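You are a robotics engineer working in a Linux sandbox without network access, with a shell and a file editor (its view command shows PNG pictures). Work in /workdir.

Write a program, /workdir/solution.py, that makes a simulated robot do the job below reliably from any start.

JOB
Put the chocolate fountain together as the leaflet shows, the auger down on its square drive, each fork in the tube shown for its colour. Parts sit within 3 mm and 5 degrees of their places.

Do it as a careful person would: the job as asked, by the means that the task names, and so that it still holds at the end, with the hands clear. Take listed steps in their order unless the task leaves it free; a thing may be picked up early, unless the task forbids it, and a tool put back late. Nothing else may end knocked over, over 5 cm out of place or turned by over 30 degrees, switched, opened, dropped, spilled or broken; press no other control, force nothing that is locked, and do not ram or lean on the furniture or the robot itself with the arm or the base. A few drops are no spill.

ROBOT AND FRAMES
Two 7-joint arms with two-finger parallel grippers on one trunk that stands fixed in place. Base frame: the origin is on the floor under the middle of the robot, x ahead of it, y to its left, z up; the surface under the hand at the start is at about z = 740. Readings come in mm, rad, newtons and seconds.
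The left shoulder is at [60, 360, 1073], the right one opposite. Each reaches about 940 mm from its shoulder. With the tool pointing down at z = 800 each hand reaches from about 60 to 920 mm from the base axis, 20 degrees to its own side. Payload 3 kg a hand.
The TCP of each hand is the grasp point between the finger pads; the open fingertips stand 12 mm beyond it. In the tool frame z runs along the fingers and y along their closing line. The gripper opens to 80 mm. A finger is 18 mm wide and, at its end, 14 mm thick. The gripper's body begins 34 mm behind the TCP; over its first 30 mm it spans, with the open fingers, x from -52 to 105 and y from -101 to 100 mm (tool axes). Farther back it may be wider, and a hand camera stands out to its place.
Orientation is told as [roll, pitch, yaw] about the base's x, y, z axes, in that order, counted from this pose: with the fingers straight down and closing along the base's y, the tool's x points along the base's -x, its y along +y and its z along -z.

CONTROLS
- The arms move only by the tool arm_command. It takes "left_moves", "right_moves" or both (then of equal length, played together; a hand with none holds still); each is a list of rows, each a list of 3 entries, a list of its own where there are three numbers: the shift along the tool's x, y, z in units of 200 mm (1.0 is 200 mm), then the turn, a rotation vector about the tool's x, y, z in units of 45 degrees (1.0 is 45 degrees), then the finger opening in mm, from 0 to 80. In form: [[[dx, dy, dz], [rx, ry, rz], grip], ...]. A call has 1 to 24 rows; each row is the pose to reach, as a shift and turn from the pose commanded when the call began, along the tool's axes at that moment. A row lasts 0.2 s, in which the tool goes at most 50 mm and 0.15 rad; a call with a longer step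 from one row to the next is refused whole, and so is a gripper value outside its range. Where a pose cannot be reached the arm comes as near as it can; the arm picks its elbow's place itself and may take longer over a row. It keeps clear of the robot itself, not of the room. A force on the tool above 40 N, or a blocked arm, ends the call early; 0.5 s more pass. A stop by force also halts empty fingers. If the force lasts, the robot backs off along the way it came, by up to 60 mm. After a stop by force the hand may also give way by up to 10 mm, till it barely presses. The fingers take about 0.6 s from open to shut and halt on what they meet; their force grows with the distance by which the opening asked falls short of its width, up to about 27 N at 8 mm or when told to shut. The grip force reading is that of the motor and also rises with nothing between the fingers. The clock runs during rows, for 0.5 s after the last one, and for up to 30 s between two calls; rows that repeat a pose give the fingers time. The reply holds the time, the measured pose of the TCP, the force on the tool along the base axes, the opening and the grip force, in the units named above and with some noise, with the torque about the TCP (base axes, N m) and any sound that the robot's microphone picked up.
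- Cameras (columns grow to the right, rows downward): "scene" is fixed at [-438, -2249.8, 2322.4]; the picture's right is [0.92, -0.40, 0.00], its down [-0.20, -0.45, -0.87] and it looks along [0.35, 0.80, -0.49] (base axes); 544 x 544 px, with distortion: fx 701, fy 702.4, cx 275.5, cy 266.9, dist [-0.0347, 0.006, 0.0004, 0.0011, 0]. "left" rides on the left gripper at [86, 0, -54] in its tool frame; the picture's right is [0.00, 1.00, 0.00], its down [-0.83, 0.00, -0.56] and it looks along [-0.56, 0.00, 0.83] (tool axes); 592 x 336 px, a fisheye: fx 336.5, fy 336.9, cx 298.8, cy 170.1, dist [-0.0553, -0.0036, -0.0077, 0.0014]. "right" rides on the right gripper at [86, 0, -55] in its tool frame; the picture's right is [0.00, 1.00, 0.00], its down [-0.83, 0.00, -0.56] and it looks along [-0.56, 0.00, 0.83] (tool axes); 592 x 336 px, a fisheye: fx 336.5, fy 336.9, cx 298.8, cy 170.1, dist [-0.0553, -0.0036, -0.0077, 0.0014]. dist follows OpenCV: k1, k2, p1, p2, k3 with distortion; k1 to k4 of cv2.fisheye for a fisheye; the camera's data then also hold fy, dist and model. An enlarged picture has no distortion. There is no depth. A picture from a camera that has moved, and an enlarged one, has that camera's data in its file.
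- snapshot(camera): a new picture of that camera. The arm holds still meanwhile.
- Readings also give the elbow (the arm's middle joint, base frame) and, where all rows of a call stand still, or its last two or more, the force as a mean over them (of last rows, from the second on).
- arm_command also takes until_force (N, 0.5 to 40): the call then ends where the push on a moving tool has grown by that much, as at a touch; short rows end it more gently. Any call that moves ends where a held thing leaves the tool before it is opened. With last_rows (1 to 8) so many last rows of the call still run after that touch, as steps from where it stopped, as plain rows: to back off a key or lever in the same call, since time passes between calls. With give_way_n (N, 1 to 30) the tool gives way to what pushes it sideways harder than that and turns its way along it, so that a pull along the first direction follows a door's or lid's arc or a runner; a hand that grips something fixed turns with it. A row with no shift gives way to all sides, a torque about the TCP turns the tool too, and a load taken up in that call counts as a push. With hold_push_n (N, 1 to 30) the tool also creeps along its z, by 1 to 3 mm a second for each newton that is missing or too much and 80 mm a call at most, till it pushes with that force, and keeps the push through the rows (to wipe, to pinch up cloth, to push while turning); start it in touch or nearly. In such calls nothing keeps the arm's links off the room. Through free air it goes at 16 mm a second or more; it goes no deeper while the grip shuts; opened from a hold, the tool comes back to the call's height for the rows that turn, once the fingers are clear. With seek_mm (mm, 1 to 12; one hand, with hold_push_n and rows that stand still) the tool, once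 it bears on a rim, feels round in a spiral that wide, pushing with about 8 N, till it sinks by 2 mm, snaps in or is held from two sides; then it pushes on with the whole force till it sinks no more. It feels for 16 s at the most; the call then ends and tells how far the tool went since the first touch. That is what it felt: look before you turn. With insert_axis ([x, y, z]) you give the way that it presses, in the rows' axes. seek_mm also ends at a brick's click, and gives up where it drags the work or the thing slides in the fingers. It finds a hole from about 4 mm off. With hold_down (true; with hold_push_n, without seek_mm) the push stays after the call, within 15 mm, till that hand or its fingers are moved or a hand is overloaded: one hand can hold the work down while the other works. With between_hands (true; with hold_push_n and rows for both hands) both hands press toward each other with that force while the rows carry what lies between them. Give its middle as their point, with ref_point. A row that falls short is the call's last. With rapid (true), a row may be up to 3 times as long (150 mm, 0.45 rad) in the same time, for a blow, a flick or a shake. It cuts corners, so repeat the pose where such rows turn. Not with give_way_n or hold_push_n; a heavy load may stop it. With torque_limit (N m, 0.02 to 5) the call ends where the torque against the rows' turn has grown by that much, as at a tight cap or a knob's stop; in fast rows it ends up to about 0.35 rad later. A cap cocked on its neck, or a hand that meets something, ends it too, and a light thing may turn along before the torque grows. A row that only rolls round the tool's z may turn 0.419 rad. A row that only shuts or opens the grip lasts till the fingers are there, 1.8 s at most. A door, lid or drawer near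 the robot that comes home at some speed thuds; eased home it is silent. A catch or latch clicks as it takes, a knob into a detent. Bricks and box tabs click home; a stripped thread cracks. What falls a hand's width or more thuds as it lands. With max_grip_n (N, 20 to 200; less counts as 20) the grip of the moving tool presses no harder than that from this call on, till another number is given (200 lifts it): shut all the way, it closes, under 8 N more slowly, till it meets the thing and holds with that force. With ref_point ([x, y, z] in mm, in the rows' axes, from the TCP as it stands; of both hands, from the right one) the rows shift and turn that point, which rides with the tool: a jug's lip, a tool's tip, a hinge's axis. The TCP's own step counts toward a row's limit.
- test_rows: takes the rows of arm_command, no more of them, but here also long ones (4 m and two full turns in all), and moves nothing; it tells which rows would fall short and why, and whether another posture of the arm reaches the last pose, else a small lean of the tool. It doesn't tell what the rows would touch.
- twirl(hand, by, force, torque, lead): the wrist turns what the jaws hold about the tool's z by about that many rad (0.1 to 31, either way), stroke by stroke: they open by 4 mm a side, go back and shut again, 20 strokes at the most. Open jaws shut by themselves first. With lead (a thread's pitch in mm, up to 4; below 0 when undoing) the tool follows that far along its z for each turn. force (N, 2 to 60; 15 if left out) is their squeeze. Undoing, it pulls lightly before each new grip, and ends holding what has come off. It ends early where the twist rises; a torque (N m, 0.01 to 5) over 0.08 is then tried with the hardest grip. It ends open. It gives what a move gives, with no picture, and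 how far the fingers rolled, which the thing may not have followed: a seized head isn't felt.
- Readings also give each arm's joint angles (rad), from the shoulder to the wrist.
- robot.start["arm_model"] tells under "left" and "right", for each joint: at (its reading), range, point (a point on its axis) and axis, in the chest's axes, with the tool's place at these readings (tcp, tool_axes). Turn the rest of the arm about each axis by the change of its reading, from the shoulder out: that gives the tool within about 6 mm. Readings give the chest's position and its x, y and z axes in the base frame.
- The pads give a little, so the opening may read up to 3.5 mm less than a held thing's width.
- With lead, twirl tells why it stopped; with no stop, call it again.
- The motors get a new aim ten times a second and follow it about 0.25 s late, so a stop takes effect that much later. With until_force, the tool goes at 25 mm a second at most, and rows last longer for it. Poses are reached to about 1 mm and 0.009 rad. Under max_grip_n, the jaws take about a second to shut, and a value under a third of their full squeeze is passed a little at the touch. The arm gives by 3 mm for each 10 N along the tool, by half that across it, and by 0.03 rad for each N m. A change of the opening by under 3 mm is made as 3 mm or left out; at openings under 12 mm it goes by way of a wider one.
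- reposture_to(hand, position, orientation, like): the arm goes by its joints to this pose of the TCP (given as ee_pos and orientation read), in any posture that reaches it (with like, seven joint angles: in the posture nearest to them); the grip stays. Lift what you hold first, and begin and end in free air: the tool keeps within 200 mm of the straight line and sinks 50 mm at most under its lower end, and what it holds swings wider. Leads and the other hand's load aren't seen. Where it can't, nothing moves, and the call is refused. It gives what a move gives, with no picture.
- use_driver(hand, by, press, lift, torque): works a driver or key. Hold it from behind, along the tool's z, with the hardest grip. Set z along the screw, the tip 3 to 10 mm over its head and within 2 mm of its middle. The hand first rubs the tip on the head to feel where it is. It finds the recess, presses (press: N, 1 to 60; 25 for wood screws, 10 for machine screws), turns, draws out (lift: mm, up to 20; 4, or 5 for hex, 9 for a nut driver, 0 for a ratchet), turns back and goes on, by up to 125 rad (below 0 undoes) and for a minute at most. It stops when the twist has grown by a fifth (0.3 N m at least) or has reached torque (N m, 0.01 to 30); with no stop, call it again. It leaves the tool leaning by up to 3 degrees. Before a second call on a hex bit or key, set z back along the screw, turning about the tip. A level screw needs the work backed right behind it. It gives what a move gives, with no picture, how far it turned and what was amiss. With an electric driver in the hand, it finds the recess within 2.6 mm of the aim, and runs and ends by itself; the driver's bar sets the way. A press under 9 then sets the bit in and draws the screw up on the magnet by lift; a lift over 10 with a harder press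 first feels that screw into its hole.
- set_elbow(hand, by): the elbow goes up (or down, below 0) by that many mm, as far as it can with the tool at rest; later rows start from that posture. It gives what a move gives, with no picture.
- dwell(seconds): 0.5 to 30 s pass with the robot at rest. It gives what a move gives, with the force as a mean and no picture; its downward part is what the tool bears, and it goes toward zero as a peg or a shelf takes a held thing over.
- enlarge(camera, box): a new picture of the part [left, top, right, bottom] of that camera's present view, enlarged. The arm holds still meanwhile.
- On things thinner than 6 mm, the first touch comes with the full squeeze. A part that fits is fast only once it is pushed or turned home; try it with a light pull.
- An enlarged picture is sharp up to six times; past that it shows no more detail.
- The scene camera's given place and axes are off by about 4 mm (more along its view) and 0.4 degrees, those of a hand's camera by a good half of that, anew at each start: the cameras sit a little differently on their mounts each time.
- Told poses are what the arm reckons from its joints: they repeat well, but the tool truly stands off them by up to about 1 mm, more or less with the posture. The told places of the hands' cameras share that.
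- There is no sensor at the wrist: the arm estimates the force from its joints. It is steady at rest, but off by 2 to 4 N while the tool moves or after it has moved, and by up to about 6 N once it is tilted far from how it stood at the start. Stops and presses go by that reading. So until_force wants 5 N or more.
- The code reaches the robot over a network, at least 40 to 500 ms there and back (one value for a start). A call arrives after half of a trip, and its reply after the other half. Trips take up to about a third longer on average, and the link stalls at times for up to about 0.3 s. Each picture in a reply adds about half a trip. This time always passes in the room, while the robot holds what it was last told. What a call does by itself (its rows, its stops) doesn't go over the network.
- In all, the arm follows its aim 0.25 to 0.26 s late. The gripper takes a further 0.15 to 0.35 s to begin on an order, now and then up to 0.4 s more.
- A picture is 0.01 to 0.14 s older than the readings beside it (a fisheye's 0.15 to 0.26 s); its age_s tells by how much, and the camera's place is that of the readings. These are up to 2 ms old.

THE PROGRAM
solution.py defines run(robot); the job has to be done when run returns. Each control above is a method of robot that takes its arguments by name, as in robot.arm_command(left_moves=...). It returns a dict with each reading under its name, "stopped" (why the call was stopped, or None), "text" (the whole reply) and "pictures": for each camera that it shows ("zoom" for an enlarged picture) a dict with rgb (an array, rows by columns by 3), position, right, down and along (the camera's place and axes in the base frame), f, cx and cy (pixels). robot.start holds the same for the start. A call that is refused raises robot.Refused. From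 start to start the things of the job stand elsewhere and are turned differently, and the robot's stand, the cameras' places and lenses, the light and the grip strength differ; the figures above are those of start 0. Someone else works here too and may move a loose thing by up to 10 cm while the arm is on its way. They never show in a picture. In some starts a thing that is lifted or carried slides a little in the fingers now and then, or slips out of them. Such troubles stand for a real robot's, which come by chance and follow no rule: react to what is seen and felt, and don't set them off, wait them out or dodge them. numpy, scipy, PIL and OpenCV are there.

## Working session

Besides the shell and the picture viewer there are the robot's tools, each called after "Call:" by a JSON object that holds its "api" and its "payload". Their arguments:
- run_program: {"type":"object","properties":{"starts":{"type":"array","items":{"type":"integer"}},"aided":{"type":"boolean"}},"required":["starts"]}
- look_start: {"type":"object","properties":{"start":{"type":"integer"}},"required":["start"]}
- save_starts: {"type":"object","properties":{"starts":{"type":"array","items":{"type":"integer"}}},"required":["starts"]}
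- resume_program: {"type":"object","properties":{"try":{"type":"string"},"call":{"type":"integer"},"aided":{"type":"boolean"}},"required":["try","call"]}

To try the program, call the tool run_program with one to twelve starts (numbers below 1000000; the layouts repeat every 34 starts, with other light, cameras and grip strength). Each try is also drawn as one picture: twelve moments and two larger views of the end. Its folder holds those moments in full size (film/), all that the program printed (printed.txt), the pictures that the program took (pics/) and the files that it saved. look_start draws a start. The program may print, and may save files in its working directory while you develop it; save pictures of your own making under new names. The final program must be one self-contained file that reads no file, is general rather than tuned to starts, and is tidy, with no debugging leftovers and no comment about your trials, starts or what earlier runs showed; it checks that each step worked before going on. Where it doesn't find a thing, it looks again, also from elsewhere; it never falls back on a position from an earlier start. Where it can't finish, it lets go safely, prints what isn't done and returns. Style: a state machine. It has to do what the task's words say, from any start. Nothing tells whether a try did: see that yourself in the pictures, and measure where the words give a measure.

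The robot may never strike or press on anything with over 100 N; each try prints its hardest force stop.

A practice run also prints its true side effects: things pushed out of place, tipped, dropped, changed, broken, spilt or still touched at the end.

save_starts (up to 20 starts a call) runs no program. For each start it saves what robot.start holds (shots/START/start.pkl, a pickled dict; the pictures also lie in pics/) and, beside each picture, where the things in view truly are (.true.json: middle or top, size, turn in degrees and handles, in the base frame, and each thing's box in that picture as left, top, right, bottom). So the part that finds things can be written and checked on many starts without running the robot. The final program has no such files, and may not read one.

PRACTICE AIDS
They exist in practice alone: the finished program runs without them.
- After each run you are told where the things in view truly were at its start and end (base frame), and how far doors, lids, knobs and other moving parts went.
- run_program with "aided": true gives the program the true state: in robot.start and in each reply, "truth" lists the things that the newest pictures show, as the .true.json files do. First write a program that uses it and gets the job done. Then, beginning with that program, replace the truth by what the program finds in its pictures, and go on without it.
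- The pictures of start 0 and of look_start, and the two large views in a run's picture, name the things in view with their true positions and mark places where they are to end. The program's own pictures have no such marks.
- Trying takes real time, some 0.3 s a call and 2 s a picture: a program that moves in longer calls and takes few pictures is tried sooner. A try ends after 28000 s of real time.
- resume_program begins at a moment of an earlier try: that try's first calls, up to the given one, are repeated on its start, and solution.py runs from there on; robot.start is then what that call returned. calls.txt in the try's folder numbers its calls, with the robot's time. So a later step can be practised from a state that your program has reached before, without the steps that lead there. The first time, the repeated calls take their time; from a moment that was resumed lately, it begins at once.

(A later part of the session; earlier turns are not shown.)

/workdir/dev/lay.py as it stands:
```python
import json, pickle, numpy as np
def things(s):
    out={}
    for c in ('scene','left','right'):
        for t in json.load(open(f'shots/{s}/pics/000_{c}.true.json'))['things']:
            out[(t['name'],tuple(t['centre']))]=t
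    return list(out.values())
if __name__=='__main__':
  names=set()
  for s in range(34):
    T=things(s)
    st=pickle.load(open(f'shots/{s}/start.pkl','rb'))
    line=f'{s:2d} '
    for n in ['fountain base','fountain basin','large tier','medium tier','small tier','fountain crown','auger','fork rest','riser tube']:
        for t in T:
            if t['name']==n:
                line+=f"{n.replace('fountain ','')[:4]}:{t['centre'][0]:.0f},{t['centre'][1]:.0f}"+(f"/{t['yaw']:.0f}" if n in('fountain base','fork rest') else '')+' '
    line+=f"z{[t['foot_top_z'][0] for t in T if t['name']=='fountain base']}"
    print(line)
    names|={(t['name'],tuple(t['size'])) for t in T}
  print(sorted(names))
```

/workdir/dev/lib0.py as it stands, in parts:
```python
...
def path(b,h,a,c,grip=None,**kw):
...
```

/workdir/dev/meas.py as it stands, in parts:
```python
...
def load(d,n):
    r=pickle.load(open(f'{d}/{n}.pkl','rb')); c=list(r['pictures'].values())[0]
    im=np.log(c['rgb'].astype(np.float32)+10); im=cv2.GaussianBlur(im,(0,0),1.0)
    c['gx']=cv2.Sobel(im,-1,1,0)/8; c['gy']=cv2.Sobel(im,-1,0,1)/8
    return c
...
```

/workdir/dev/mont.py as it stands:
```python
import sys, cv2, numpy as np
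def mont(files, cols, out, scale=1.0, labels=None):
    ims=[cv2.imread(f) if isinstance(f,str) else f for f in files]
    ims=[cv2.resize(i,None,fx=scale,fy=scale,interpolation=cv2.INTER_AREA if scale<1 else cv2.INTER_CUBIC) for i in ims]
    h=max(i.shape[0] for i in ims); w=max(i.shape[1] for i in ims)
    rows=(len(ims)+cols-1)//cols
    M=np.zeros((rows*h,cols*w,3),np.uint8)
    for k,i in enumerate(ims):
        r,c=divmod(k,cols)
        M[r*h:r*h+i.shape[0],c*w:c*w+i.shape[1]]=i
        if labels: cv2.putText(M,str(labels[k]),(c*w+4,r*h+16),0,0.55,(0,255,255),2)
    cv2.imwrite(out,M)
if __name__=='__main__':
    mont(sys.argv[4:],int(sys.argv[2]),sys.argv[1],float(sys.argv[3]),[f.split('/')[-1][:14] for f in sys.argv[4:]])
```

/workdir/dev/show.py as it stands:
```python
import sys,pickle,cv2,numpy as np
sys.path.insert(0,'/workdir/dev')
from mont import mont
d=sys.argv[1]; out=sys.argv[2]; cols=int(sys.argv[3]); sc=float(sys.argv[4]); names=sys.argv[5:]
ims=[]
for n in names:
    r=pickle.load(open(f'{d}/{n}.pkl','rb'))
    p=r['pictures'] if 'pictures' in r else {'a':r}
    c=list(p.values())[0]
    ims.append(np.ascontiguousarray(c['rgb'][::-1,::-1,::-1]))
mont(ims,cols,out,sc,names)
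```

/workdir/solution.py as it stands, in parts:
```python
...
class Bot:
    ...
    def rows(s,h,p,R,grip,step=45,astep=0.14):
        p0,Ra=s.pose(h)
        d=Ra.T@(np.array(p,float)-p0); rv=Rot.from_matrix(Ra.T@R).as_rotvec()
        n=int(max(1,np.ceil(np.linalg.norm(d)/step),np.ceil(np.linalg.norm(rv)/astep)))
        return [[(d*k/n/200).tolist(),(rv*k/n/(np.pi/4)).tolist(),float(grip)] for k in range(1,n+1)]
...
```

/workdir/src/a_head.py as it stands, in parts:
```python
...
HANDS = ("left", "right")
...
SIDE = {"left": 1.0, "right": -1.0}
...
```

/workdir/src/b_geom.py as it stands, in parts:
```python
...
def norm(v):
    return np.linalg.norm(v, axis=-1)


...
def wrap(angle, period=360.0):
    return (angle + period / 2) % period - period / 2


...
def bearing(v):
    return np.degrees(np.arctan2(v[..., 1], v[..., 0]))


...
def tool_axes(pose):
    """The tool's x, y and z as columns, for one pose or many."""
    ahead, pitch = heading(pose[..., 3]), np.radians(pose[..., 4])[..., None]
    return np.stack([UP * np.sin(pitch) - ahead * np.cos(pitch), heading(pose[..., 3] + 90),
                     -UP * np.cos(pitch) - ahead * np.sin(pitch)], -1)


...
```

View /workdir/start0/pics/000_scene.png

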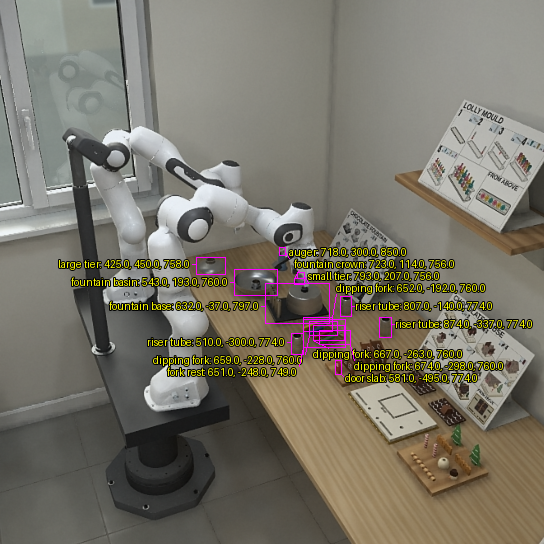

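```bash
cd /workdir; python dev/lay.py; python - <<'E'
import sys; sys.path.insert(0,'dev')
from lay import things
for t in things(0): print(t)
E
```

```text
 0 base:632,-37/172 basi:543,193 larg:425,450 medi:860,437 smal:793,207 crow:723,114 auge:718,300 fork:651,-248/-79 rise:874,-337 rise:807,-140 rise:510,-300 z[740.0]
 1 base:607,2/90 basi:635,239 larg:563,469 medi:807,507 smal:815,351 crow:781,-56 auge:817,205 fork:682,-222/-119 rise:543,-381 rise:918,-289 rise:406,-112 z[740.0]
 2 base:583,9/-100 basi:664,275 larg:567,496 medi:799,480 smal:769,87 crow:804,-36 auge:896,292 fork:661,-213/-80 rise:791,-152 rise:530,-353 rise:496,-195 z[740.0]
 3 base:578,13/112 basi:583,287 larg:544,511 medi:804,421 smal:771,101 crow:807,-43 auge:771,212 fork:667,-221/-95 rise:812,-123 rise:623,-378 rise:822,-331 z[740.0]
 4 base:592,-2/-106 basi:661,257 larg:569,462 medi:787,460 smal:818,189 crow:786,10 auge:872,321 fork:626,-236/-95 rise:866,-259 rise:775,-268 rise:774,-188 z[740.0]
 5 base:491,51/-160 basi:581,307 larg:530,517 medi:697,520 smal:753,245 crow:698,-22 auge:784,374 fork:619,-170/-92 rise:754,-233 rise:565,-324 rise:401,-132 z[740.0]
 6 base:602,16/-16 basi:653,274 larg:509,482 medi:872,508 smal:819,177 crow:802,26 auge:842,337 fork:656,-230/-99 rise:508,-201 rise:803,-105 rise:892,-216 z[740.0]
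 7 base:418,49/-152 basi:594,297 larg:391,486 medi:916,502 smal:767,240 crow:756,-9 auge:772,359 fork:716,-144/-101 rise:686,105 rise:913,-246 rise:922,-145 z[740.0]
 8 base:643,21/-97 basi:617,256 larg:650,469 medi:823,396 smal:798,170 crow:938,-240 auge:775,269 fork:547,-215/-57 rise:689,-372 rise:802,53 rise:787,-334 z[740.0]
 9 base:560,104/-161 basi:577,360 larg:514,566 medi:759,576 smal:766,312 crow:758,166 auge:834,401 fork:540,-108/-78 rise:850,-138 rise:499,-251 rise:678,-246 z[740.0]
10 base:549,-13/-169 basi:484,238 larg:508,455 medi:701,444 smal:723,210 crow:767,-77 auge:732,316 fork:659,-225/-103 rise:828,-325 rise:524,-236 rise:659,-374 z[740.0]
11 base:633,38/180 basi:602,252 larg:560,457 medi:833,463 smal:791,190 crow:815,51 auge:811,306 fork:551,-219/-68 rise:598,-363 rise:686,-134 rise:829,-354 z[740.0]
12 base:549,56/-115 basi:577,311 larg:472,519 medi:785,500 smal:746,167 crow:764,-159 auge:801,374 fork:483,-178/-83 rise:770,-59 rise:840,-290 rise:655,-171 z[740.0]
13 base:541,17/169 basi:555,264 larg:528,503 medi:853,524 smal:741,208 crow:744,77 auge:724,320 fork:608,-208/-65 rise:775,-290 rise:749,-160 rise:862,-196 z[740.0]
14 base:543,89/-174 basi:664,325 larg:457,447 medi:802,526 smal:822,219 crow:774,78 auge:804,313 rise:946,-218 rise:797,-316 rise:730,-17 z[740.0]
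15 base:552,13/-18 basi:619,254 larg:585,494 medi:924,482 smal:800,158 crow:784,-54 auge:815,276 fork:737,-222/-103 rise:911,-271 rise:618,-256 rise:855,-354 z[740.0]
16 base:641,-3/-88 basi:564,244 larg:533,455 medi:915,472 smal:789,208 crow:847,-244 auge:775,349 fork:690,-229/-97 rise:810,-71 rise:812,-346 rise:629,-359 z[740.0]
17 base:579,-17/-21 basi:558,244 larg:641,468 medi:858,410 smal:794,122 crow:799,16 auge:728,302 fork:694,-226/-87 rise:822,-85 rise:586,-179 rise:740,-357 z[740.0]
18 base:577,-19/-19 basi:551,243 larg:546,447 medi:844,402 smal:739,184 crow:778,43 auge:763,279 fork:628,-242/-79 rise:775,-88 rise:441,-283 rise:856,-230 z[740.0]
19 base:589,44/90 basi:590,283 larg:628,520 medi:920,457 smal:786,306 crow:784,-15 auge:908,338 fork:783,-150/-92 rise:820,127 rise:617,-236 rise:761,-330 z[740.0]
20 base:567,-10/-96 basi:583,257 larg:663,459 medi:890,449 smal:778,189 crow:801,-253 auge:789,299 fork:655,-225/-90 rise:538,-287 rise:888,-282 rise:651,-366 z[740.0]
21 base:489,32/-162 basi:588,283 larg:487,513 medi:707,466 smal:761,261 crow:711,76 auge:807,348 fork:591,-226/-77 rise:883,-180 rise:733,-208 rise:759,-44 z[740.0]
22 base:502,44/-169 basi:529,324 larg:609,545 medi:879,473 smal:718,221 crow:737,-12 auge:720,332 fork:636,-214/-57 rise:864,-177 rise:724,121 rise:459,-188 z[740.0]
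23 base:602,32/-179 basi:591,281 larg:583,490 medi:797,414 smal:795,173 crow:806,19 auge:896,280 fork:669,-168/-61 rise:803,-104 rise:870,-268 rise:692,-318 z[740.0]
24 base:629,-5/-87 basi:660,255 larg:537,449 medi:787,437 smal:825,196 crow:817,42 auge:865,291 fork:661,-217/-92 rise:532,-252 rise:953,-264 rise:697,-340 z[740.0]
25 base:541,-48/-178 basi:529,248 larg:497,471 medi:835,440 smal:769,186 crow:745,-54 auge:704,285 fork:605,-225/-90 rise:757,82 rise:429,-291 rise:912,-294 z[740.0]
26 base:523,50/150 basi:633,319 larg:647,530 medi:933,505 smal:802,217 crow:721,60 auge:857,367 fork:529,-192/-116 rise:809,106 rise:827,-132 rise:712,-112 z[740.0]
27 base:498,102/132 basi:616,375 larg:547,611 medi:928,569 smal:821,323 crow:706,68 auge:834,446 rise:802,8 rise:513,-93 rise:805,-140 z[740.0]
28 base:656,-2/-83 basi:626,288 larg:595,499 medi:915,450 smal:803,187 crow:929,-288 auge:843,304 fork:602,-228/-93 rise:756,-181 rise:582,-362 rise:791,-325 z[740.0]
29 base:525,25/5 basi:558,270 larg:507,479 medi:800,428 smal:746,169 crow:749,-5 auge:727,293 fork:629,-215/-85 rise:874,-229 rise:727,-355 rise:383,-141 z[740.0]
30 base:641,55/-92 basi:437,304 larg:597,529 medi:832,493 smal:747,264 crow:816,142 auge:721,366 fork:663,-159/-91 rise:651,236 rise:639,-312 rise:751,-296 z[740.0]
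31 base:630,-34/1 basi:561,219 larg:551,472 medi:874,421 smal:794,167 crow:875,-239 auge:800,287 fork:688,-254/-91 rise:808,13 rise:819,-80 rise:727,-374 z[740.0]
32 base:576,36/-96 basi:474,312 larg:643,559 medi:883,505 smal:709,228 crow:736,71 auge:763,372 fork:498,-201/-68 rise:680,-289 rise:715,-150 rise:756,-242 z[740.0]
33 base:510,52/46 basi:589,314 larg:536,520 medi:854,522 smal:723,143 crow:726,29 auge:753,338 fork:583,-208/-108 rise:754,-73 rise:879,-175 rise:777,-227 z[740.0]
[('auger', (28.0, 28.0, 205.0)), ('dipping fork', (13.0, 13.0, 144.0)), ('door slab', (28.0, 7.0, 56.0)), ('fork rest', (140.0, 100.0, 18.0)), ('fountain base', (230.0, 166.0, 115.0)), ('fountain basin', (188.0, 188.0, 40.0)), ('fountain crown', (58.0, 58.0, 33.0)), ('gable wall', (131.0, 7.0, 100.0)), ('large tier', (132.0, 132.0, 36.0)), ('medium tier', (106.0, 106.0, 34.0)), ('narrow pot', (52.0, 52.0, 75.0)), ('riser tube', (45.0, 45.0, 69.0)), ('side wall', (81.0, 7.0, 61.0)), ('small tier', (80.0, 80.0, 33.0))]
{'name': 'fountain base', 'centre': [632.0, -37.0, 797.0], 'size': [230.0, 166.0, 115.0], 'yaw': 172.0, 'tilt': 0, 'foot_top_z': [740.0, 855.0], 'box': [390, 36, 566, 237]}
{'name': 'fountain basin', 'centre': [543.0, 193.0, 760.0], 'size': [188.0, 188.0, 40.0], 'yaw': -7.0, 'tilt': 0, 'foot_top_z': [740.0, 780.0], 'box': [543, 22, 632, 160]}
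{'name': 'riser tube', 'centre': [874.0, -337.0, 774.0], 'size': [45.0, 45.0, 69.0], 'yaw': 44.0, 'tilt': 0, 'foot_top_z': [740.0, 809.0], 'box': [242, 253, 273, 303]}
{'name': 'large tier', 'centre': [425.0, 450.0, 758.0], 'size': [132.0, 132.0, 36.0], 'yaw': -69.0, 'tilt': 0, 'foot_top_z': [740.0, 776.0], 'box': [635, 73, 639, 88]}
{'name': 'riser tube', 'centre': [807.0, -140.0, 774.0], 'size': [45.0, 45.0, 69.0], 'yaw': 0.0, 'tilt': 0, 'foot_top_z': [740.0, 809.0], 'box': [367, 222, 406, 275]}
{'name': 'medium tier', 'centre': [860.0, 437.0, 757.0], 'size': [106.0, 106.0, 34.0], 'yaw': 52.0, 'tilt': 0, 'foot_top_z': [740.0, 774.0], 'box': [575, 211, 604, 250]}
{'name': 'riser tube', 'centre': [510.0, -300.0, 774.0], 'size': [45.0, 45.0, 69.0], 'yaw': -83.0, 'tilt': 0, 'foot_top_z': [740.0, 809.0], 'box': [246, 13, 293, 67]}
{'name': 'small tier', 'centre': [793.0, 207.0, 756.0], 'size': [80.0, 80.0, 33.0], 'yaw': -91.0, 'tilt': 0, 'foot_top_z': [740.0, 773.0], 'box': [529, 198, 563, 238]}
{'name': 'fountain crown', 'centre': [723.0, 114.0, 756.0], 'size': [58.0, 58.0, 33.0], 'yaw': 174.0, 'tilt': 0, 'foot_top_z': [740.0, 773.0], 'box': [520, 176, 549, 213]}
{'name': 'auger', 'centre': [718.0, 300.0, 850.0], 'size': [28.0, 28.0, 205.0], 'yaw': -118.0, 'tilt': 0, 'foot_top_z': [748.0, 953.0], 'box': [589, 195, 643, 279]}
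{'name': 'dipping fork', 'centre': [667.0, -263.0, 760.0], 'size': [13.0, 13.0, 144.0], 'yaw': -79.0, 'tilt': 90, 'foot_top_z': [754.0, 767.0], 'box': [288, 111, 318, 209]}
{'name': 'dipping fork', 'centre': [652.0, -192.0, 760.0], 'size': [13.0, 13.0, 144.0], 'yaw': -79.0, 'tilt': 90, 'foot_top_z': [754.0, 767.0], 'box': [351, 100, 371, 200]}
{'name': 'dipping fork', 'centre': [674.0, -298.0, 760.0], 'size': [13.0, 13.0, 144.0], 'yaw': -79.0, 'tilt': 90, 'foot_top_z': [754.0, 767.0], 'box': [257, 116, 291, 213]}
{'name': 'dipping fork', 'centre': [659.0, -228.0, 760.0], 'size': [13.0, 13.0, 144.0], 'yaw': -79.0, 'tilt': 90, 'foot_top_z': [754.0, 767.0], 'box': [320, 105, 345, 205]}
{'name': 'fork rest', 'centre': [651.0, -248.0, 749.0], 'size': [140.0, 100.0, 18.0], 'yaw': -79.0, 'tilt': 0, 'foot_top_z': [740.0, 758.0], 'box': [253, 100, 378, 191]}
{'name': 'door slab', 'centre': [581.0, -495.0, 774.0], 'size': [28.0, 7.0, 56.0], 'yaw': -90.0, 'tilt': 0, 'foot_top_z': [746.0, 802.0], 'box': [97, 102, 130, 126]}
```

```bash
cd /workdir; cat > dev/lib1.py <<'E'
import pickle
R0=np.diag([-1.,1.,-1.])
NAMES={'fountain base':'base','fountain basin':'basin','riser tube':'riser','large tier':'large','medium tier':'medium','small tier':'small','fountain crown':'crown','auger':'auger','narrow pot':'pot','dipping fork':'fork','fork rest':'rest','leaflet':'leaflet'}
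class Bot:
    def __init__(s,robot):
        s.r=robot; s.last=robot.start; s.grip={h:min(80.,robot.start[h+'_opening']) for h in HANDS}
        for h in HANDS:
            if robot.start[h+'_gripper_force']>5: s.grip[h]=0.
        s.yaw={h:float(np.degrees(robot.start[h+'_orientation'][2])) for h in HANDS}
    def frame(s,h): return np.array(s.last[h+'_ee_pos'],float), Rotation.from_euler('xyz',s.last[h+'_orientation']).as_matrix()@R0
    def pose(s,h):
        p,R=s.frame(h); yaw=bearing(R[:,1])-90; yaw=s.yaw[h]+wrap(yaw-s.yaw[h]); s.yaw[h]=yaw
        return np.r_[p,yaw,np.degrees(np.arctan2(R[2,0],-R[2,2]))]
    def say(s,h,tag=''):
        L=s.last
        print(tag,h[0],np.round(s.pose(h),1),'F',L[h+'_contact_force'],'T',L[h+'_wrist_torque'],'op',L[h+'_opening'],L[h+'_gripper_force'],'t',L['time'],L['stopped'] or '', {k:v for k,v in L.items() if 'sound' in k or 'heard' in k} or '')
    def go(s,h,c,grip=None,step=45,hold=0,tag='',**kw):
        a=s.pose(h); c=np.array(c,float)
        if len(c)==3: c=np.r_[c,np.round(a[3:])]
        if grip is not None: s.grip[h]=float(grip)
        n=int(max(1,np.ceil(norm(c[:3]-a[:3])/step),np.ceil(np.hypot(*(c[3:]-a[3:]))/8)))
        P=[a+(c-a)*k/n for k in range(1,n+1)]+[c]*hold
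        while P:
            p0,Ra=s.frame(h); rows=[]
            m=24 if len(P)<=24 and np.hypot(*(c[3:]-s.pose(h)[3:]))<170 else 18
            for q in P[:m]:
                rows.append([(Ra.T@(q[:3]-p0)/200).tolist(),(Rotation.from_matrix(Ra.T@tool_axes(q)).as_rotvec()/(np.pi/4)).tolist(),s.grip[h]])
            s.yaw[h]=P[:m][-1][3]; P=P[m:]
            s.last=s.r.arm_command(**{h+'_moves':rows},**kw)
            if s.last['stopped']: break
        s.say(h,tag); return s.last
    def still(s,h,n,grip=None,tag='',**kw):
        if grip is not None: s.grip[h]=float(grip)
        s.last=s.r.arm_command(**{h+'_moves':[[[0,0,0],[0,0,0],s.grip[h]]]*n},**kw); s.say(h,tag); return s.last
    def truth(s,cam,kinds,name=None):
        r=s.r.snapshot(camera=cam)
        if name: pickle.dump(r,open(name+'.pkl','wb'))
        for t in r.get('truth',[]):
            if NAMES.get(t['name']) in kinds: print('   true',t['name'],t['centre'],'yaw',t['yaw'],'tilt',t['tilt'],t['foot_top_z'])
        return r
E
cat > dev/e2.py <<'E'
def run(robot):
    b=Bot(robot); A=np.array([663.7,-41.5])
    def put(h,xy,top,w,g,seat,kind,yaw=0,yaw2=0,fly=1050):
        print('=====',kind)
        b.go(h,[*xy,max(fly,1000),yaw,0],grip=min(80,w+20))
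        b.go(h,[*xy,top+30,yaw,0])
        b.go(h,[*xy,top-g,yaw,0],until_force=10,hold=1,tag='down')
        b.still(h,1,grip=0,tag='shut'); b.still(h,3,tag='held')
        b.go(h,[*xy,top+40,yaw,0],hold=3,tag='lifted')
        b.truth(h,[kind],kind+'%d_held'%seat)
        b.go(h,[*xy,fly,yaw,0]); b.go(h,[*A,fly,yaw2,0]); b.go(h,[*A,seat-g+(45 if 'ier' not in kind else 45),yaw2,0],hold=3,tag='over')
        b.go(h,[*A,seat-g+45,yaw2,0],hold=1,tag='corr')
        b.truth(h,[kind],kind+'%d_over'%seat)
        r=b.go(h,[*A,seat-g-6,yaw2,0],step=10,until_force=8,tag='seat'); print(r['text'][-300:])
        b.still(h,3,tag='rest')
        b.still(h,1,grip=min(80,w+14),tag='open')
        p=b.pose(h); b.go(h,[*p[:2],p[2]+70],hold=1); b.truth(h,[kind],kind+'%d_done'%seat)
        b.go(h,[*A,fly,yaw2,0])
        b.go(h,[450,300*SIDE[h],max(fly,1050),0,0])
    put('left',(543,193),770,36.4,2,855,'basin')
    put('right',(510,-300),809,36.4,10,909,'riser')
    put('left',(425,450),776,45,-1,894.5,'large')
E
cat src/a_head.py src/b_geom.py dev/lib1.py dev/e2.py > solution.py
```

```text
(no output)
```

Call:
{"api": "run_program", "payload": {"starts": [0], "aided": true}}

```text
start 0: the program ran to its end; ended at 86 s after 57 calls; force stops 0; side effects: none; picture: runs/010_start0/film.png
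truly, at the start (base frame, mm): fountain base middle [632.0, -37.0, 797.0], turned 172.0 degrees; fountain basin middle [543.0, 193.0, 760.0], turned -7.0 degrees; riser tube middle [874.0, -337.0, 774.0], turned 44.0 degrees; large tier middle [425.0, 450.0, 758.0], turned -69.0 degrees; riser tube middle [807.0, -140.0, 774.0], turned 0.0 degrees; medium tier middle [860.0, 437.0, 757.0], turned 52.0 degrees; riser tube middle [510.0, -300.0, 774.0], turned -83.0 degrees; small tier middle [793.0, 207.0, 756.0], turned -91.0 degrees; fountain crown middle [723.0, 114.0, 756.0], turned 174.0 degrees; auger middle [718.0, 300.0, 850.0], turned -118.0 degrees; dipping fork middle [667.0, -263.0, 760.0], turned -79.0 degrees; dipping fork middle [652.0, -192.0, 760.0], turned -79.0 degrees; dipping fork middle [674.0, -298.0, 760.0], turned -79.0 degrees; dipping fork middle [659.0, -228.0, 760.0], turned -79.0 degrees; fork rest middle [651.0, -248.0, 749.0], turned -79.0 degrees; door slab middle [581.0, -495.0, 774.0], turned -90.0 degrees
truly, at the end (base frame, mm): fountain base middle [632.0, -37.0, 797.0], turned 172.0 degrees; fountain basin middle [664.0, -43.0, 845.0], turned -15.0 degrees; riser tube middle [874.0, -337.0, 774.0], turned 44.0 degrees; large tier middle [663.0, -42.0, 879.0], turned -70.0 degrees; riser tube middle [807.0, -140.0, 774.0], turned 0.0 degrees; medium tier middle [860.0, 437.0, 757.0], turned 52.0 degrees; riser tube middle [664.0, -42.0, 876.0], turned -82.0 degrees; small tier middle [793.0, 207.0, 756.0], turned -91.0 degrees; fountain crown middle [723.0, 114.0, 756.0], turned 174.0 degrees; auger middle [718.0, 300.0, 850.0], turned -118.0 degrees; dipping fork middle [667.0, -263.0, 760.0], turned -79.0 degrees;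 dipping fork middle [652.0, -192.0, 760.0], turned -79.0 degrees; dipping fork middle [674.0, -298.0, 760.0], turned -79.0 degrees; dipping fork middle [659.0, -228.0, 760.0], turned -79.0 degrees; door slab middle [581.0, -495.0, 774.0], turned -90.0 degrees; fork rest middle [651.0, -248.0, 749.0], turned -79.0 degrees
0.12, 0.07, -0.08] op 65.2 0.2 t 60.0  
down l [ 4.245e+02  4.498e+02  7.768e+02 -1.000e-01 -3.000e-01] F [-0.4, 0.1, 1.2] T [-0.02, 0.06, -0.11] op 65.2 0.2 t 62.1  
shut l [ 4.244e+02  4.497e+02  7.768e+02 -1.000e-01 -3.000e-01] F [-0.5, 0.2, 1.2] T [0.26, 0.03, -0.12] op 44.0 27.3 t 63.8  
held l [ 4.243e+02  4.498e+02  7.768e+02 -1.000e-01 -2.000e-01] F [-0.2, 0.1, 0.7] T [0.02, 0.06, -0.03] op 44.0 26.3 t 65.1  
lifted l [ 4.253e+02  4.492e+02  8.162e+02 -1.000e-01 -2.000e-01] F [-1.0, -1.2, -0.6] T [0.18, 0.05, -0.04] op 44.0 27.6 t 66.6  
   true large tier [425.0, 449.0, 797.0] yaw -69.0 tilt 0 [779.0, 815.0]
 l [ 4.2540e+02  4.5020e+02  1.0498e+03 -1.0000e-01  0.0000e+00] F [-0.4, 0.6, -1.3] T [-0.06, 0.04, -0.01] op 44.0 27.2 t 68.7  
 l [ 6.6580e+02 -4.0300e+01  1.0484e+03  1.0000e-01  1.0000e-01] F [-0.9, 0.0, 0.4] T [-0.15, -0.1, 0.0] op 44.0 26.9 t 72.0  
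over l [ 6.639e+02 -4.190e+01  9.398e+02  1.000e-01 -0.000e+00] F [-1.9, -0.4, -0.7] T [0.15, -0.15, -0.06] op 44.0 27.3 t 73.8  
corr l [ 6.637e+02 -4.210e+01  9.400e+02  1.000e-01 -1.000e-01] F [-1.7, -1.3, -1.7] T [0.06, -0.12, 0.07] op 44.0 26.9 t 74.8  
   true large tier [664.0, -42.0, 921.0] yaw -69.0 tilt 0 [903.0, 940.0]
seat l [ 6.639e+02 -4.140e+01  8.978e+02  1.000e-01 -2.000e-01] F [-0.5, -0.8, 0.9] T [0.01, -0.02, 0.07] op 44.0 26.4 t 78.0 stopped in row 6 (left hand): the force on the tool changed by as much as was asked; the commanded pose now lies on the row's line, as far along as the tool got 
about the tool's z of: [4.712, -1.571]
chest position: [-0.1, -0.0, 1072.9]
chest axes: [[1.0, 0.0, 0.0], [0.0, 1.0, 0.0], [0.0, 0.0, 1.0]]
stopped in row 6 (left hand): the force on the tool changed by as much as was asked; the commanded pose now lies on the row's line, as far along as the tool got
rest l [ 6.634e+02 -4.150e+01  8.979e+02  1.000e-01 -2.000e-01] F [1.3, -2.1, 1.0] T [0.06, -0.04, 0.09] op 44.0 27.2 t 79.2  
open l [ 6.634e+02 -4.080e+01  8.976e+02 -2.000e-01  2.000e-01] F [-0.7, -1.0, -0.3] T [0.08, 0.01, 0.05] op 59.0 0.1 t 80.5  
 l [ 6.634e+02 -4.130e+01  9.682e+02  2.000e-01 -0.000e+00] F [-0.6, -0.4, 1.0] T [0.16, -0.13, -0.09] op 59.0 0.0 t 81.8  
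   true large tier [663.0, -42.0, 879.0] yaw -70.0 tilt 0 [861.0, 897.0]
 l [ 6.633e+02 -4.140e+01  1.050e+03 -3.000e-01  0.000e+00] F [-0.5, -0.5, -0.2] T [-0.04, 0.0, 0.06] op 59.0 0.0 t 83.1  
 l [4.5020e+02 2.9850e+02 1.0494e+03 2.0000e-01 0.0000e+00] F [-1.8, 0.2, 0.0] T [0.07, -0.18, -0.03] op 59.0 0.1 t 86.3
```

```bash
cd /workdir; sed -i 's/^import pickle$/import pickle; np.set_printoptions(suppress=True,precision=2,linewidth=200)/' dev/lib1.py; grep -v '^ [lr] ' runs/010_start0/printed.txt | grep -v '^chest\|^about' | cut -c1-220 | head -60; python - <<'E'
import pickle
r=pickle.load(open('/workdir/runs/010_start0/basin855_over.pkl','rb'))
print(r['text']); print(r.keys())
E
python dev/show.py runs/010_start0 v/a.png 3 1 basin855_held basin855_over basin855_done riser909_held riser909_over riser909_done large894_held large894_over large894_done
```

```text
===== basin
down l [542.9 192.8 767.9   0.    0. ] F [-0.8, 0.2, 1.7] T [-0.06, -0.04, 0.09] op 56.0 0.0 t 5.3  
shut l [ 5.433e+02  1.927e+02  7.692e+02  1.000e-01 -1.000e-01] F [-2.5, -0.1, 3.3] T [-0.18, -0.01, -0.1] op 37.0 27.1 t 7.0  
held l [ 5.434e+02  1.927e+02  7.691e+02  1.000e-01 -1.000e-01] F [-1.5, 0.5, 1.5] T [-0.28, -0.08, 0.0] op 37.0 26.6 t 8.3  
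lifted l [ 5.425e+02  1.930e+02  8.087e+02  0.000e+00 -1.000e-01] F [-2.0, -0.3, -1.1] T [0.0, 0.05, -0.05] op 37.0 27.3 t 9.8  
   true fountain basin [542.0, 193.0, 800.0] yaw -7.0 tilt 0 [780.0, 820.0]
over l [ 6.632e+02 -4.200e+01  8.988e+02  0.000e+00 -1.000e-01] F [-1.6, -0.2, -1.7] T [0.05, -0.11, 0.0] op 36.5 27.5 t 15.8  
corr l [ 6.638e+02 -4.080e+01  8.974e+02  1.000e-01 -1.000e-01] F [-1.5, -0.4, -1.5] T [-0.01, -0.04, 0.11] op 36.5 26.6 t 16.8  
   true fountain basin [663.0, -41.0, 888.0] yaw -13.0 tilt 0 [867.0, 908.0]
seat l [ 6.642e+02 -4.260e+01  8.548e+02 -4.000e-01 -2.000e-01] F [1.7, -2.0, -1.7] T [-0.07, -0.08, -0.01] op 36.2 27.2 t 19.9 stopped in row 6 (left hand): the force on the tool changed by as much as was asked; the com
's z of: [4.712, -1.745]
stopped in row 6 (left hand): the force on the tool changed by as much as was asked; the commanded pose now lies on the row's line, as far along as the tool got
rest l [ 6.641e+02 -4.260e+01  8.548e+02 -4.000e-01 -2.000e-01] F [2.0, -2.3, -2.0] T [-0.09, -0.09, -0.02] op 36.2 27.2 t 21.1  
open l [ 6.633e+02 -4.220e+01  8.547e+02 -4.000e-01  3.000e-01] F [-2.0, -1.3, 0.1] T [0.11, -0.05, -0.04] op 50.2 0.0 t 22.6  
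   true fountain basin [664.0, -43.0, 845.0] yaw -15.0 tilt 0 [825.0, 865.0]
===== riser
down r [ 510.2 -300.4  798.3    0.     0. ] F [-0.4, 0.3, 0.2] T [0.15, -0.17, -0.05] op 56.0 0.1 t 33.3  
shut r [ 510.2 -300.4  798.4    0.     0. ] F [-0.3, 0.2, 0.2] T [0.16, -0.18, -0.05] op 37.0 26.8 t 35.0  
held r [ 510.2 -300.4  798.4    0.     0. ] F [-0.4, 0.3, 0.3] T [0.15, -0.18, -0.05] op 37.0 26.8 t 36.3  
lifted r [ 510.6 -300.1  849.2    0.     0. ] F [0.2, -0.2, -2.1] T [-0.03, -0.05, -0.12] op 37.0 26.6 t 38.1  
   true riser tube [874.0, -337.0, 774.0] yaw 44.0 tilt 0 [740.0, 809.0]
   true riser tube [807.0, -140.0, 774.0] yaw 0.0 tilt 0 [740.0, 809.0]
   true riser tube [510.0, -300.0, 825.0] yaw -83.0 tilt 0 [791.0, 860.0]
over r [ 6.638e+02 -4.040e+01  9.430e+02 -1.000e-01 -3.000e-01] F [0.6, 1.3, -2.1] T [0.1, -0.26, -0.06] op 37.0 27.0 t 45.4  
corr r [ 6.635e+02 -4.120e+01  9.446e+02 -1.000e-01  2.000e-01] F [-0.8, 0.5, -2.1] T [0.17, -0.24, -0.22] op 37.0 26.4 t 46.5  
   true riser tube [874.0, -337.0, 774.0] yaw 44.0 tilt 0 [740.0, 809.0]
   true riser tube [807.0, -140.0, 774.0] yaw 0.0 tilt 0 [740.0, 809.0]
   true riser tube [662.0, -41.0, 920.0] yaw -83.0 tilt 0 [886.0, 955.0]
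seat r [ 6.642e+02 -4.240e+01  8.995e+02  4.000e-01  1.000e-01] F [0.8, -0.4, 0.0] T [0.13, -0.02, 0.12] op 37.0 27.5 t 49.6 stopped in row 6 (right hand): the force on the tool changed by as much as was asked; the comma
bout the tool's z of: [2.094, -4.538]
stopped in row 6 (right hand): the force on the tool changed by as much as was asked; the commanded pose now lies on the row's line, as far along as the tool got
rest r [ 6.641e+02 -4.240e+01  8.995e+02  4.000e-01 -1.000e-01] F [2.9, -0.7, -0.7] T [0.05, -0.11, 0.07] op 37.0 27.1 t 50.9  
open r [ 6.632e+02 -4.140e+01  8.995e+02  4.000e-01  2.000e-01] F [0.1, 0.4, -0.9] T [0.18, 0.04, -0.03] op 50.0 0.1 t 51.9  
   true riser tube [874.0, -337.0, 774.0] yaw 44.0 tilt 0 [740.0, 809.0]
   true riser tube [807.0, -140.0, 774.0] yaw 0.0 tilt 0 [740.0, 809.0]
   true riser tube [664.0, -42.0, 876.0] yaw -83.0 tilt 0 [841.0, 910.0]
===== large
down l [ 4.245e+02  4.498e+02  7.768e+02 -1.000e-01 -3.000e-01] F [-0.4, 0.1, 1.2] T [-0.02, 0.06, -0.11] op 65.2 0.2 t 62.1  
shut l [ 4.244e+02  4.497e+02  7.768e+02 -1.000e-01 -3.000e-01] F [-0.5, 0.2, 1.2] T [0.26, 0.03, -0.12] op 44.0 27.3 t 63.8  
held l [ 4.243e+02  4.498e+02  7.768e+02 -1.000e-01 -2.000e-01] F [-0.2, 0.1, 0.7] T [0.02, 0.06, -0.03] op 44.0 26.3 t 65.1  
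lifted l [ 4.253e+02  4.492e+02  8.162e+02 -1.000e-01 -2.000e-01] F [-1.0, -1.2, -0.6] T [0.18, 0.05, -0.04] op 44.0 27.6 t 66.6  
   true large tier [425.0, 449.0, 797.0] yaw -69.0 tilt 0 [779.0, 815.0]
over l [ 6.639e+02 -4.190e+01  9.398e+02  1.000e-01 -0.000e+00] F [-1.9, -0.4, -0.7] T [0.15, -0.15, -0.06] op 44.0 27.3 t 73.8  
corr l [ 6.637e+02 -4.210e+01  9.400e+02  1.000e-01 -1.000e-01] F [-1.7, -1.3, -1.7] T [0.06, -0.12, 0.07] op 44.0 26.9 t 74.8  
   true large tier [664.0, -42.0, 921.0] yaw -69.0 tilt 0 [903.0, 940.0]
seat l [ 6.639e+02 -4.140e+01  8.978e+02  1.000e-01 -2.000e-01] F [-0.5, -0.8, 0.9] T [0.01, -0.02, 0.07] op 44.0 26.4 t 78.0 stopped in row 6 (left hand): the force on the tool changed by as much as was asked; the comma
stopped in row 6 (left hand): the force on the tool changed by as much as was asked; the commanded pose now lies on the row's line, as far along as the tool got
rest l [ 6.634e+02 -4.150e+01  8.979e+02  1.000e-01 -2.000e-01] F [1.3, -2.1, 1.0] T [0.06, -0.04, 0.09] op 44.0 27.2 t 79.2  
open l [ 6.634e+02 -4.080e+01  8.976e+02 -2.000e-01  2.000e-01] F [-0.7, -1.0, -0.3] T [0.08, 0.01, 0.05] op 59.0 0.1 t 80.5  
   true large tier [663.0, -42.0, 879.0] yaw -70.0 tilt 0 [861.0, 897.0]
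taken
dict_keys(['stopped', 'text', 'taken', 'truth', 'pictures'])
```

View /workdir/v/a.png

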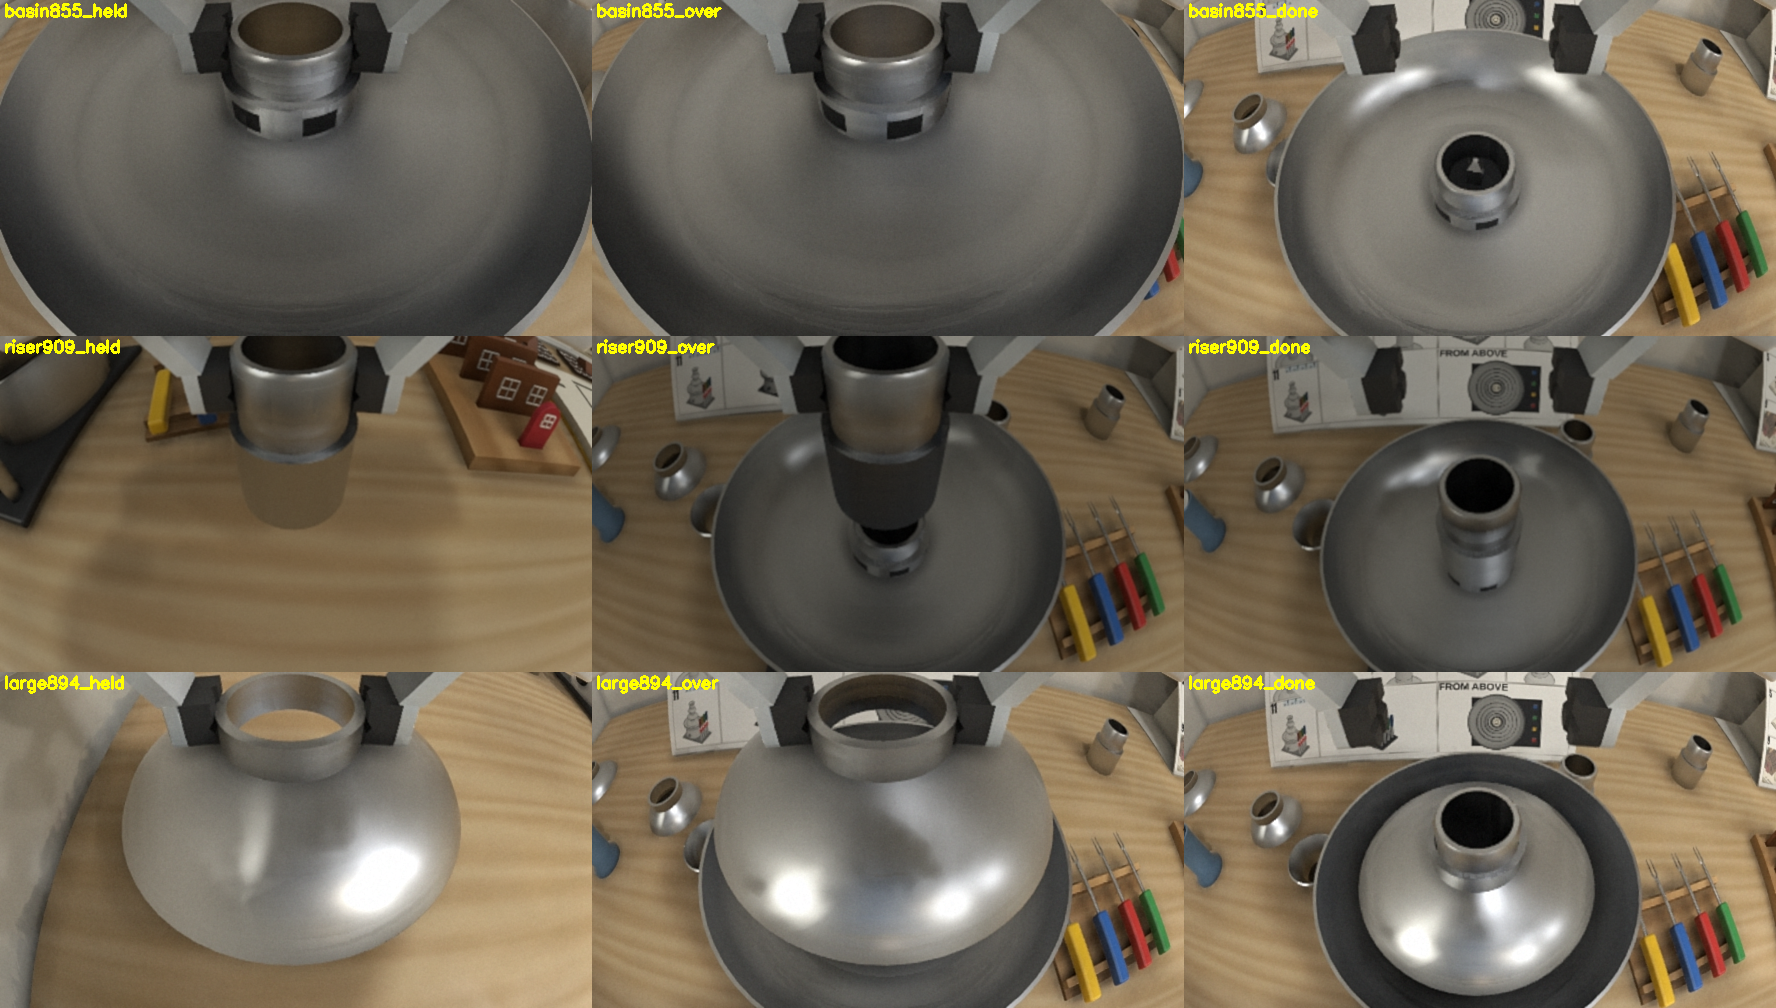

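```bash
cd /workdir; cat > dev/e3.py <<'E'
def run(robot):
    b=Bot(robot); A=np.array([663.8,-41.9])
    print(robot.start['text']); print([k for k in robot.start])
    def put(h,xy,top,w,g,seat,kind,yaw=0,yaw2=0,fly=1050,pitch=0):
        print('=====',kind)
        b.go(h,[*xy,max(fly,1000),yaw,pitch],grip=min(80,w+20))
        b.go(h,[*xy,top+30,yaw,pitch])
        b.go(h,[*xy,top-g,yaw,pitch],until_force=10,hold=1,tag='down')
        b.still(h,1,grip=0,tag='shut')
        b.go(h,[*xy,top+100,yaw,pitch],hold=3,tag='lifted')
        b.truth(h,[kind],kind+'%d_held'%seat)
        b.go(h,[*xy,fly,yaw,pitch]); b.go(h,[*A,fly,yaw2,pitch]); b.go(h,[*A,seat-g+45,yaw2,pitch],hold=3,tag='over')
        b.go(h,[*A,seat-g+45,yaw2,pitch],hold=1,tag='corr')
        b.truth(h,[kind],kind+'%d_over'%seat)
        r=b.go(h,[*A,seat-g-6,yaw2,pitch],step=10,until_force=8,tag='seat')
        b.still(h,1,grip=min(80,w+14),tag='open')
        p=b.pose(h); b.go(h,[*p[:2],p[2]+70],hold=1); b.truth(h,[kind],kind+'%d_done'%seat)
        b.go(h,[*A,fly,yaw2,pitch])
        b.go(h,[450,300*SIDE[h],max(fly,1050),0,0])
    put('right',(807,-140),809,36.4,10,965,'riser',yaw=10,pitch=-15)
    put('left',(860,437),774,45,-1,950,'medium',pitch=-15,fly=1080)
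    put('right',(874,-337),809,36.4,10,1020,'riser',pitch=-15,fly=1100)
    put('left',(793,207),773,45,-1,1005,'small',fly=1080,yaw=-20)
E
cat src/a_head.py src/b_geom.py dev/lib1.py dev/e3.py > solution.py; tail -3 runs/010_start0/calls.txt | cut -c1-200
```

```text
55 81.9 s snapshot
56 83.1 s arm_command
57 86.3 s arm_command
```

Call:
{"api": "resume_program", "payload": {"try": "runs/010_start0", "call": 57, "aided": true}}

```text
start 0: the program ran to its end; ended at 194 s after 68 calls; force stops 0; side effects: none; picture: runs/011_start0/film.png
truly, at the start (base frame, mm): fountain base middle [632.0, -37.0, 797.0], turned 172.0 degrees; fountain basin middle [543.0, 193.0, 760.0], turned -7.0 degrees; riser tube middle [874.0, -337.0, 774.0], turned 44.0 degrees; large tier middle [425.0, 450.0, 758.0], turned -69.0 degrees; riser tube middle [807.0, -140.0, 774.0], turned 0.0 degrees; medium tier middle [860.0, 437.0, 757.0], turned 52.0 degrees; riser tube middle [510.0, -300.0, 774.0], turned -83.0 degrees; small tier middle [793.0, 207.0, 756.0], turned -91.0 degrees; fountain crown middle [723.0, 114.0, 756.0], turned 174.0 degrees; auger middle [718.0, 300.0, 850.0], turned -118.0 degrees; dipping fork middle [667.0, -263.0, 760.0], turned -79.0 degrees; dipping fork middle [652.0, -192.0, 760.0], turned -79.0 degrees; dipping fork middle [674.0, -298.0, 760.0], turned -79.0 degrees; dipping fork middle [659.0, -228.0, 760.0], turned -79.0 degrees; fork rest middle [651.0, -248.0, 749.0], turned -79.0 degrees; door slab middle [581.0, -495.0, 774.0], turned -90.0 degrees
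truly, at the end (base frame, mm): fountain base middle [632.0, -37.0, 797.0], turned 172.0 degrees; fountain basin middle [664.0, -43.0, 845.0], turned -16.0 degrees; riser tube middle [665.0, -42.0, 987.0], turned 45.0 degrees; large tier middle [664.0, -42.0, 879.0], turned -70.0 degrees; medium tier middle [663.0, -43.0, 936.0], turned 51.0 degrees; small tier middle [665.0, -42.0, 993.0], turned -72.0 degrees; fountain crown middle [723.0, 114.0, 756.0], turned 174.0 degrees; auger middle [716.0, 297.0, 851.0], turned -120.0 degrees; dipping fork middle [667.0, -263.0, 760.0], turned -79.0 degrees; dipping fork middle [652.0, -192.0, 760.0], turned -79.0 degrees; dipping fork middle [674.0, -298.0, 760.0], turned -79.0 degrees; dipping fork middle [659.0, -228.0, 760.0], turned -79.0 degrees; door slab middle [581.0, -495.0, 774.0], turned -90.0 degrees; narrow pot middle [718.0, 300.0, 777.0], turned -118.0 degrees; fork rest middle [651.0, -248.0, 749.0], turned -79.0 degrees; side wall middle [623.0, -495.0, 776.0], turned -90.0 degrees
.1 1011.8   -0.1  -15.1] F [-0.9, -0.3, 0.5] T [0.18, 0.02, 0.01] op 50.2 0.1 t 163.0  
 r [ 663.6  -42.5 1081.6   -0.1  -15. ] F [-0.6, -1.7, -0.4] T [0.03, -0.13, 0.01] op 50.2 0.1 t 164.3  
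   true riser tube [663.0, -42.0, 987.0] yaw 44.0 tilt 0 [953.0, 1022.0]
   true riser tube [664.0, -42.0, 932.0] yaw -11.0 tilt 0 [897.0, 966.0]
   true riser tube [664.0, -42.0, 876.0] yaw -83.0 tilt 0 [841.0, 910.0]
 r [ 664.1  -41.4 1099.7    0.4  -15.1] F [-1.2, 0.1, -0.2] T [0.0, -0.12, -0.1] op 50.2 0.1 t 165.3  
 r [ 449.1 -298.7 1100.4   -0.2    0.1] F [-1.6, -0.2, -0.5] T [0.26, -0.33, -0.14] op 50.2 0.0 t 167.6  
===== small
 l [ 792.7  206.5 1080.5  -19.9   -0. ] F [-2.1, -0.3, 0.6] T [-0.12, -0.05, -0.02] op 65.0 0.0 t 170.0  
 l [793.3 206.1 802.6 -19.8  -0.1] F [-1.8, -0.7, 0.1] T [-0.01, -0.15, 0.02] op 65.0 0.0 t 172.2  
down l [792.2 207.5 774.6 -20.2  -0. ] F [-1.5, 0.0, 1.2] T [-0.08, -0.11, -0.15] op 65.0 0.1 t 174.2  
shut l [792.1 207.6 774.4 -20.2  -0. ] F [-1.6, 0.1, 1.3] T [-0.07, -0.11, -0.16] op 43.5 26.7 t 176.0  
lifted l [793.3 206.5 873.1 -20.2   0. ] F [-0.8, 0.7, -0.4] T [-0.17, -0.04, -0.1] op 43.5 26.9 t 177.8  
   true small tier [795.0, 206.0, 855.0] yaw -91.0 tilt 0 [838.0, 872.0]
 l [ 793.2  207.5 1079.5  -20.2    0.2] F [-1.0, -0.4, -1.1] T [0.04, -0.06, -0.09] op 43.5 27.1 t 179.8  
 l [ 665.3  -41.9 1079.2    0.     0. ] F [-0.8, -0.5, -0.2] T [0.12, -0.02, -0.06] op 43.5 26.6 t 181.9  
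over l [ 664.1  -42.2 1051.2    0.3   -0.1] F [0.4, -0.9, 0.6] T [0.02, 0.05, -0.03] op 43.5 26.7 t 183.3  
corr l [ 664.1  -42.2 1051.1    0.3   -0.1] F [0.4, -0.6, 0.5] T [0.0, 0.04, -0.03] op 43.5 27.0 t 184.4  
   true small tier [665.0, -42.0, 1033.0] yaw -71.0 tilt 0 [1017.0, 1050.0]
seat l [ 663.9  -42.3 1010.5   -0.3   -0.1] F [-1.3, -1.0, 0.6] T [0.08, -0.08, -0.04] op 43.5 26.5 t 187.3 stopped in row 6 (left hand): the force on the tool changed by as much as was asked; the commanded pose now lies on the row's line, as far along as the tool got 
open l [ 663.5  -41.9 1010.4   -0.2   -0.1] F [-1.4, 0.0, 0.0] T [-0.06, -0.07, -0.01] op 59.5 0.1 t 188.5  
 l [ 663.6  -42.1 1080.9   -0.3    0. ] F [-0.7, -0.3, 0.2] T [0.01, -0.06, -0.02] op 59.5 0.0 t 189.8  
   true small tier [665.0, -42.0, 993.0] yaw -72.0 tilt 0 [976.0, 1009.0]
 l [ 663.4  -41.9 1079.7    0.3    0. ] F [-0.7, -1.7, 0.5] T [0.08, -0.18, 0.01] op 59.5 0.1 t 190.9  
 l [ 451.6  299.4 1081.4    0.2    0.2] F [-0.4, 0.2, 0.5] T [-0.11, -0.04, -0.09] op 59.5 0.0 t 194.1
```

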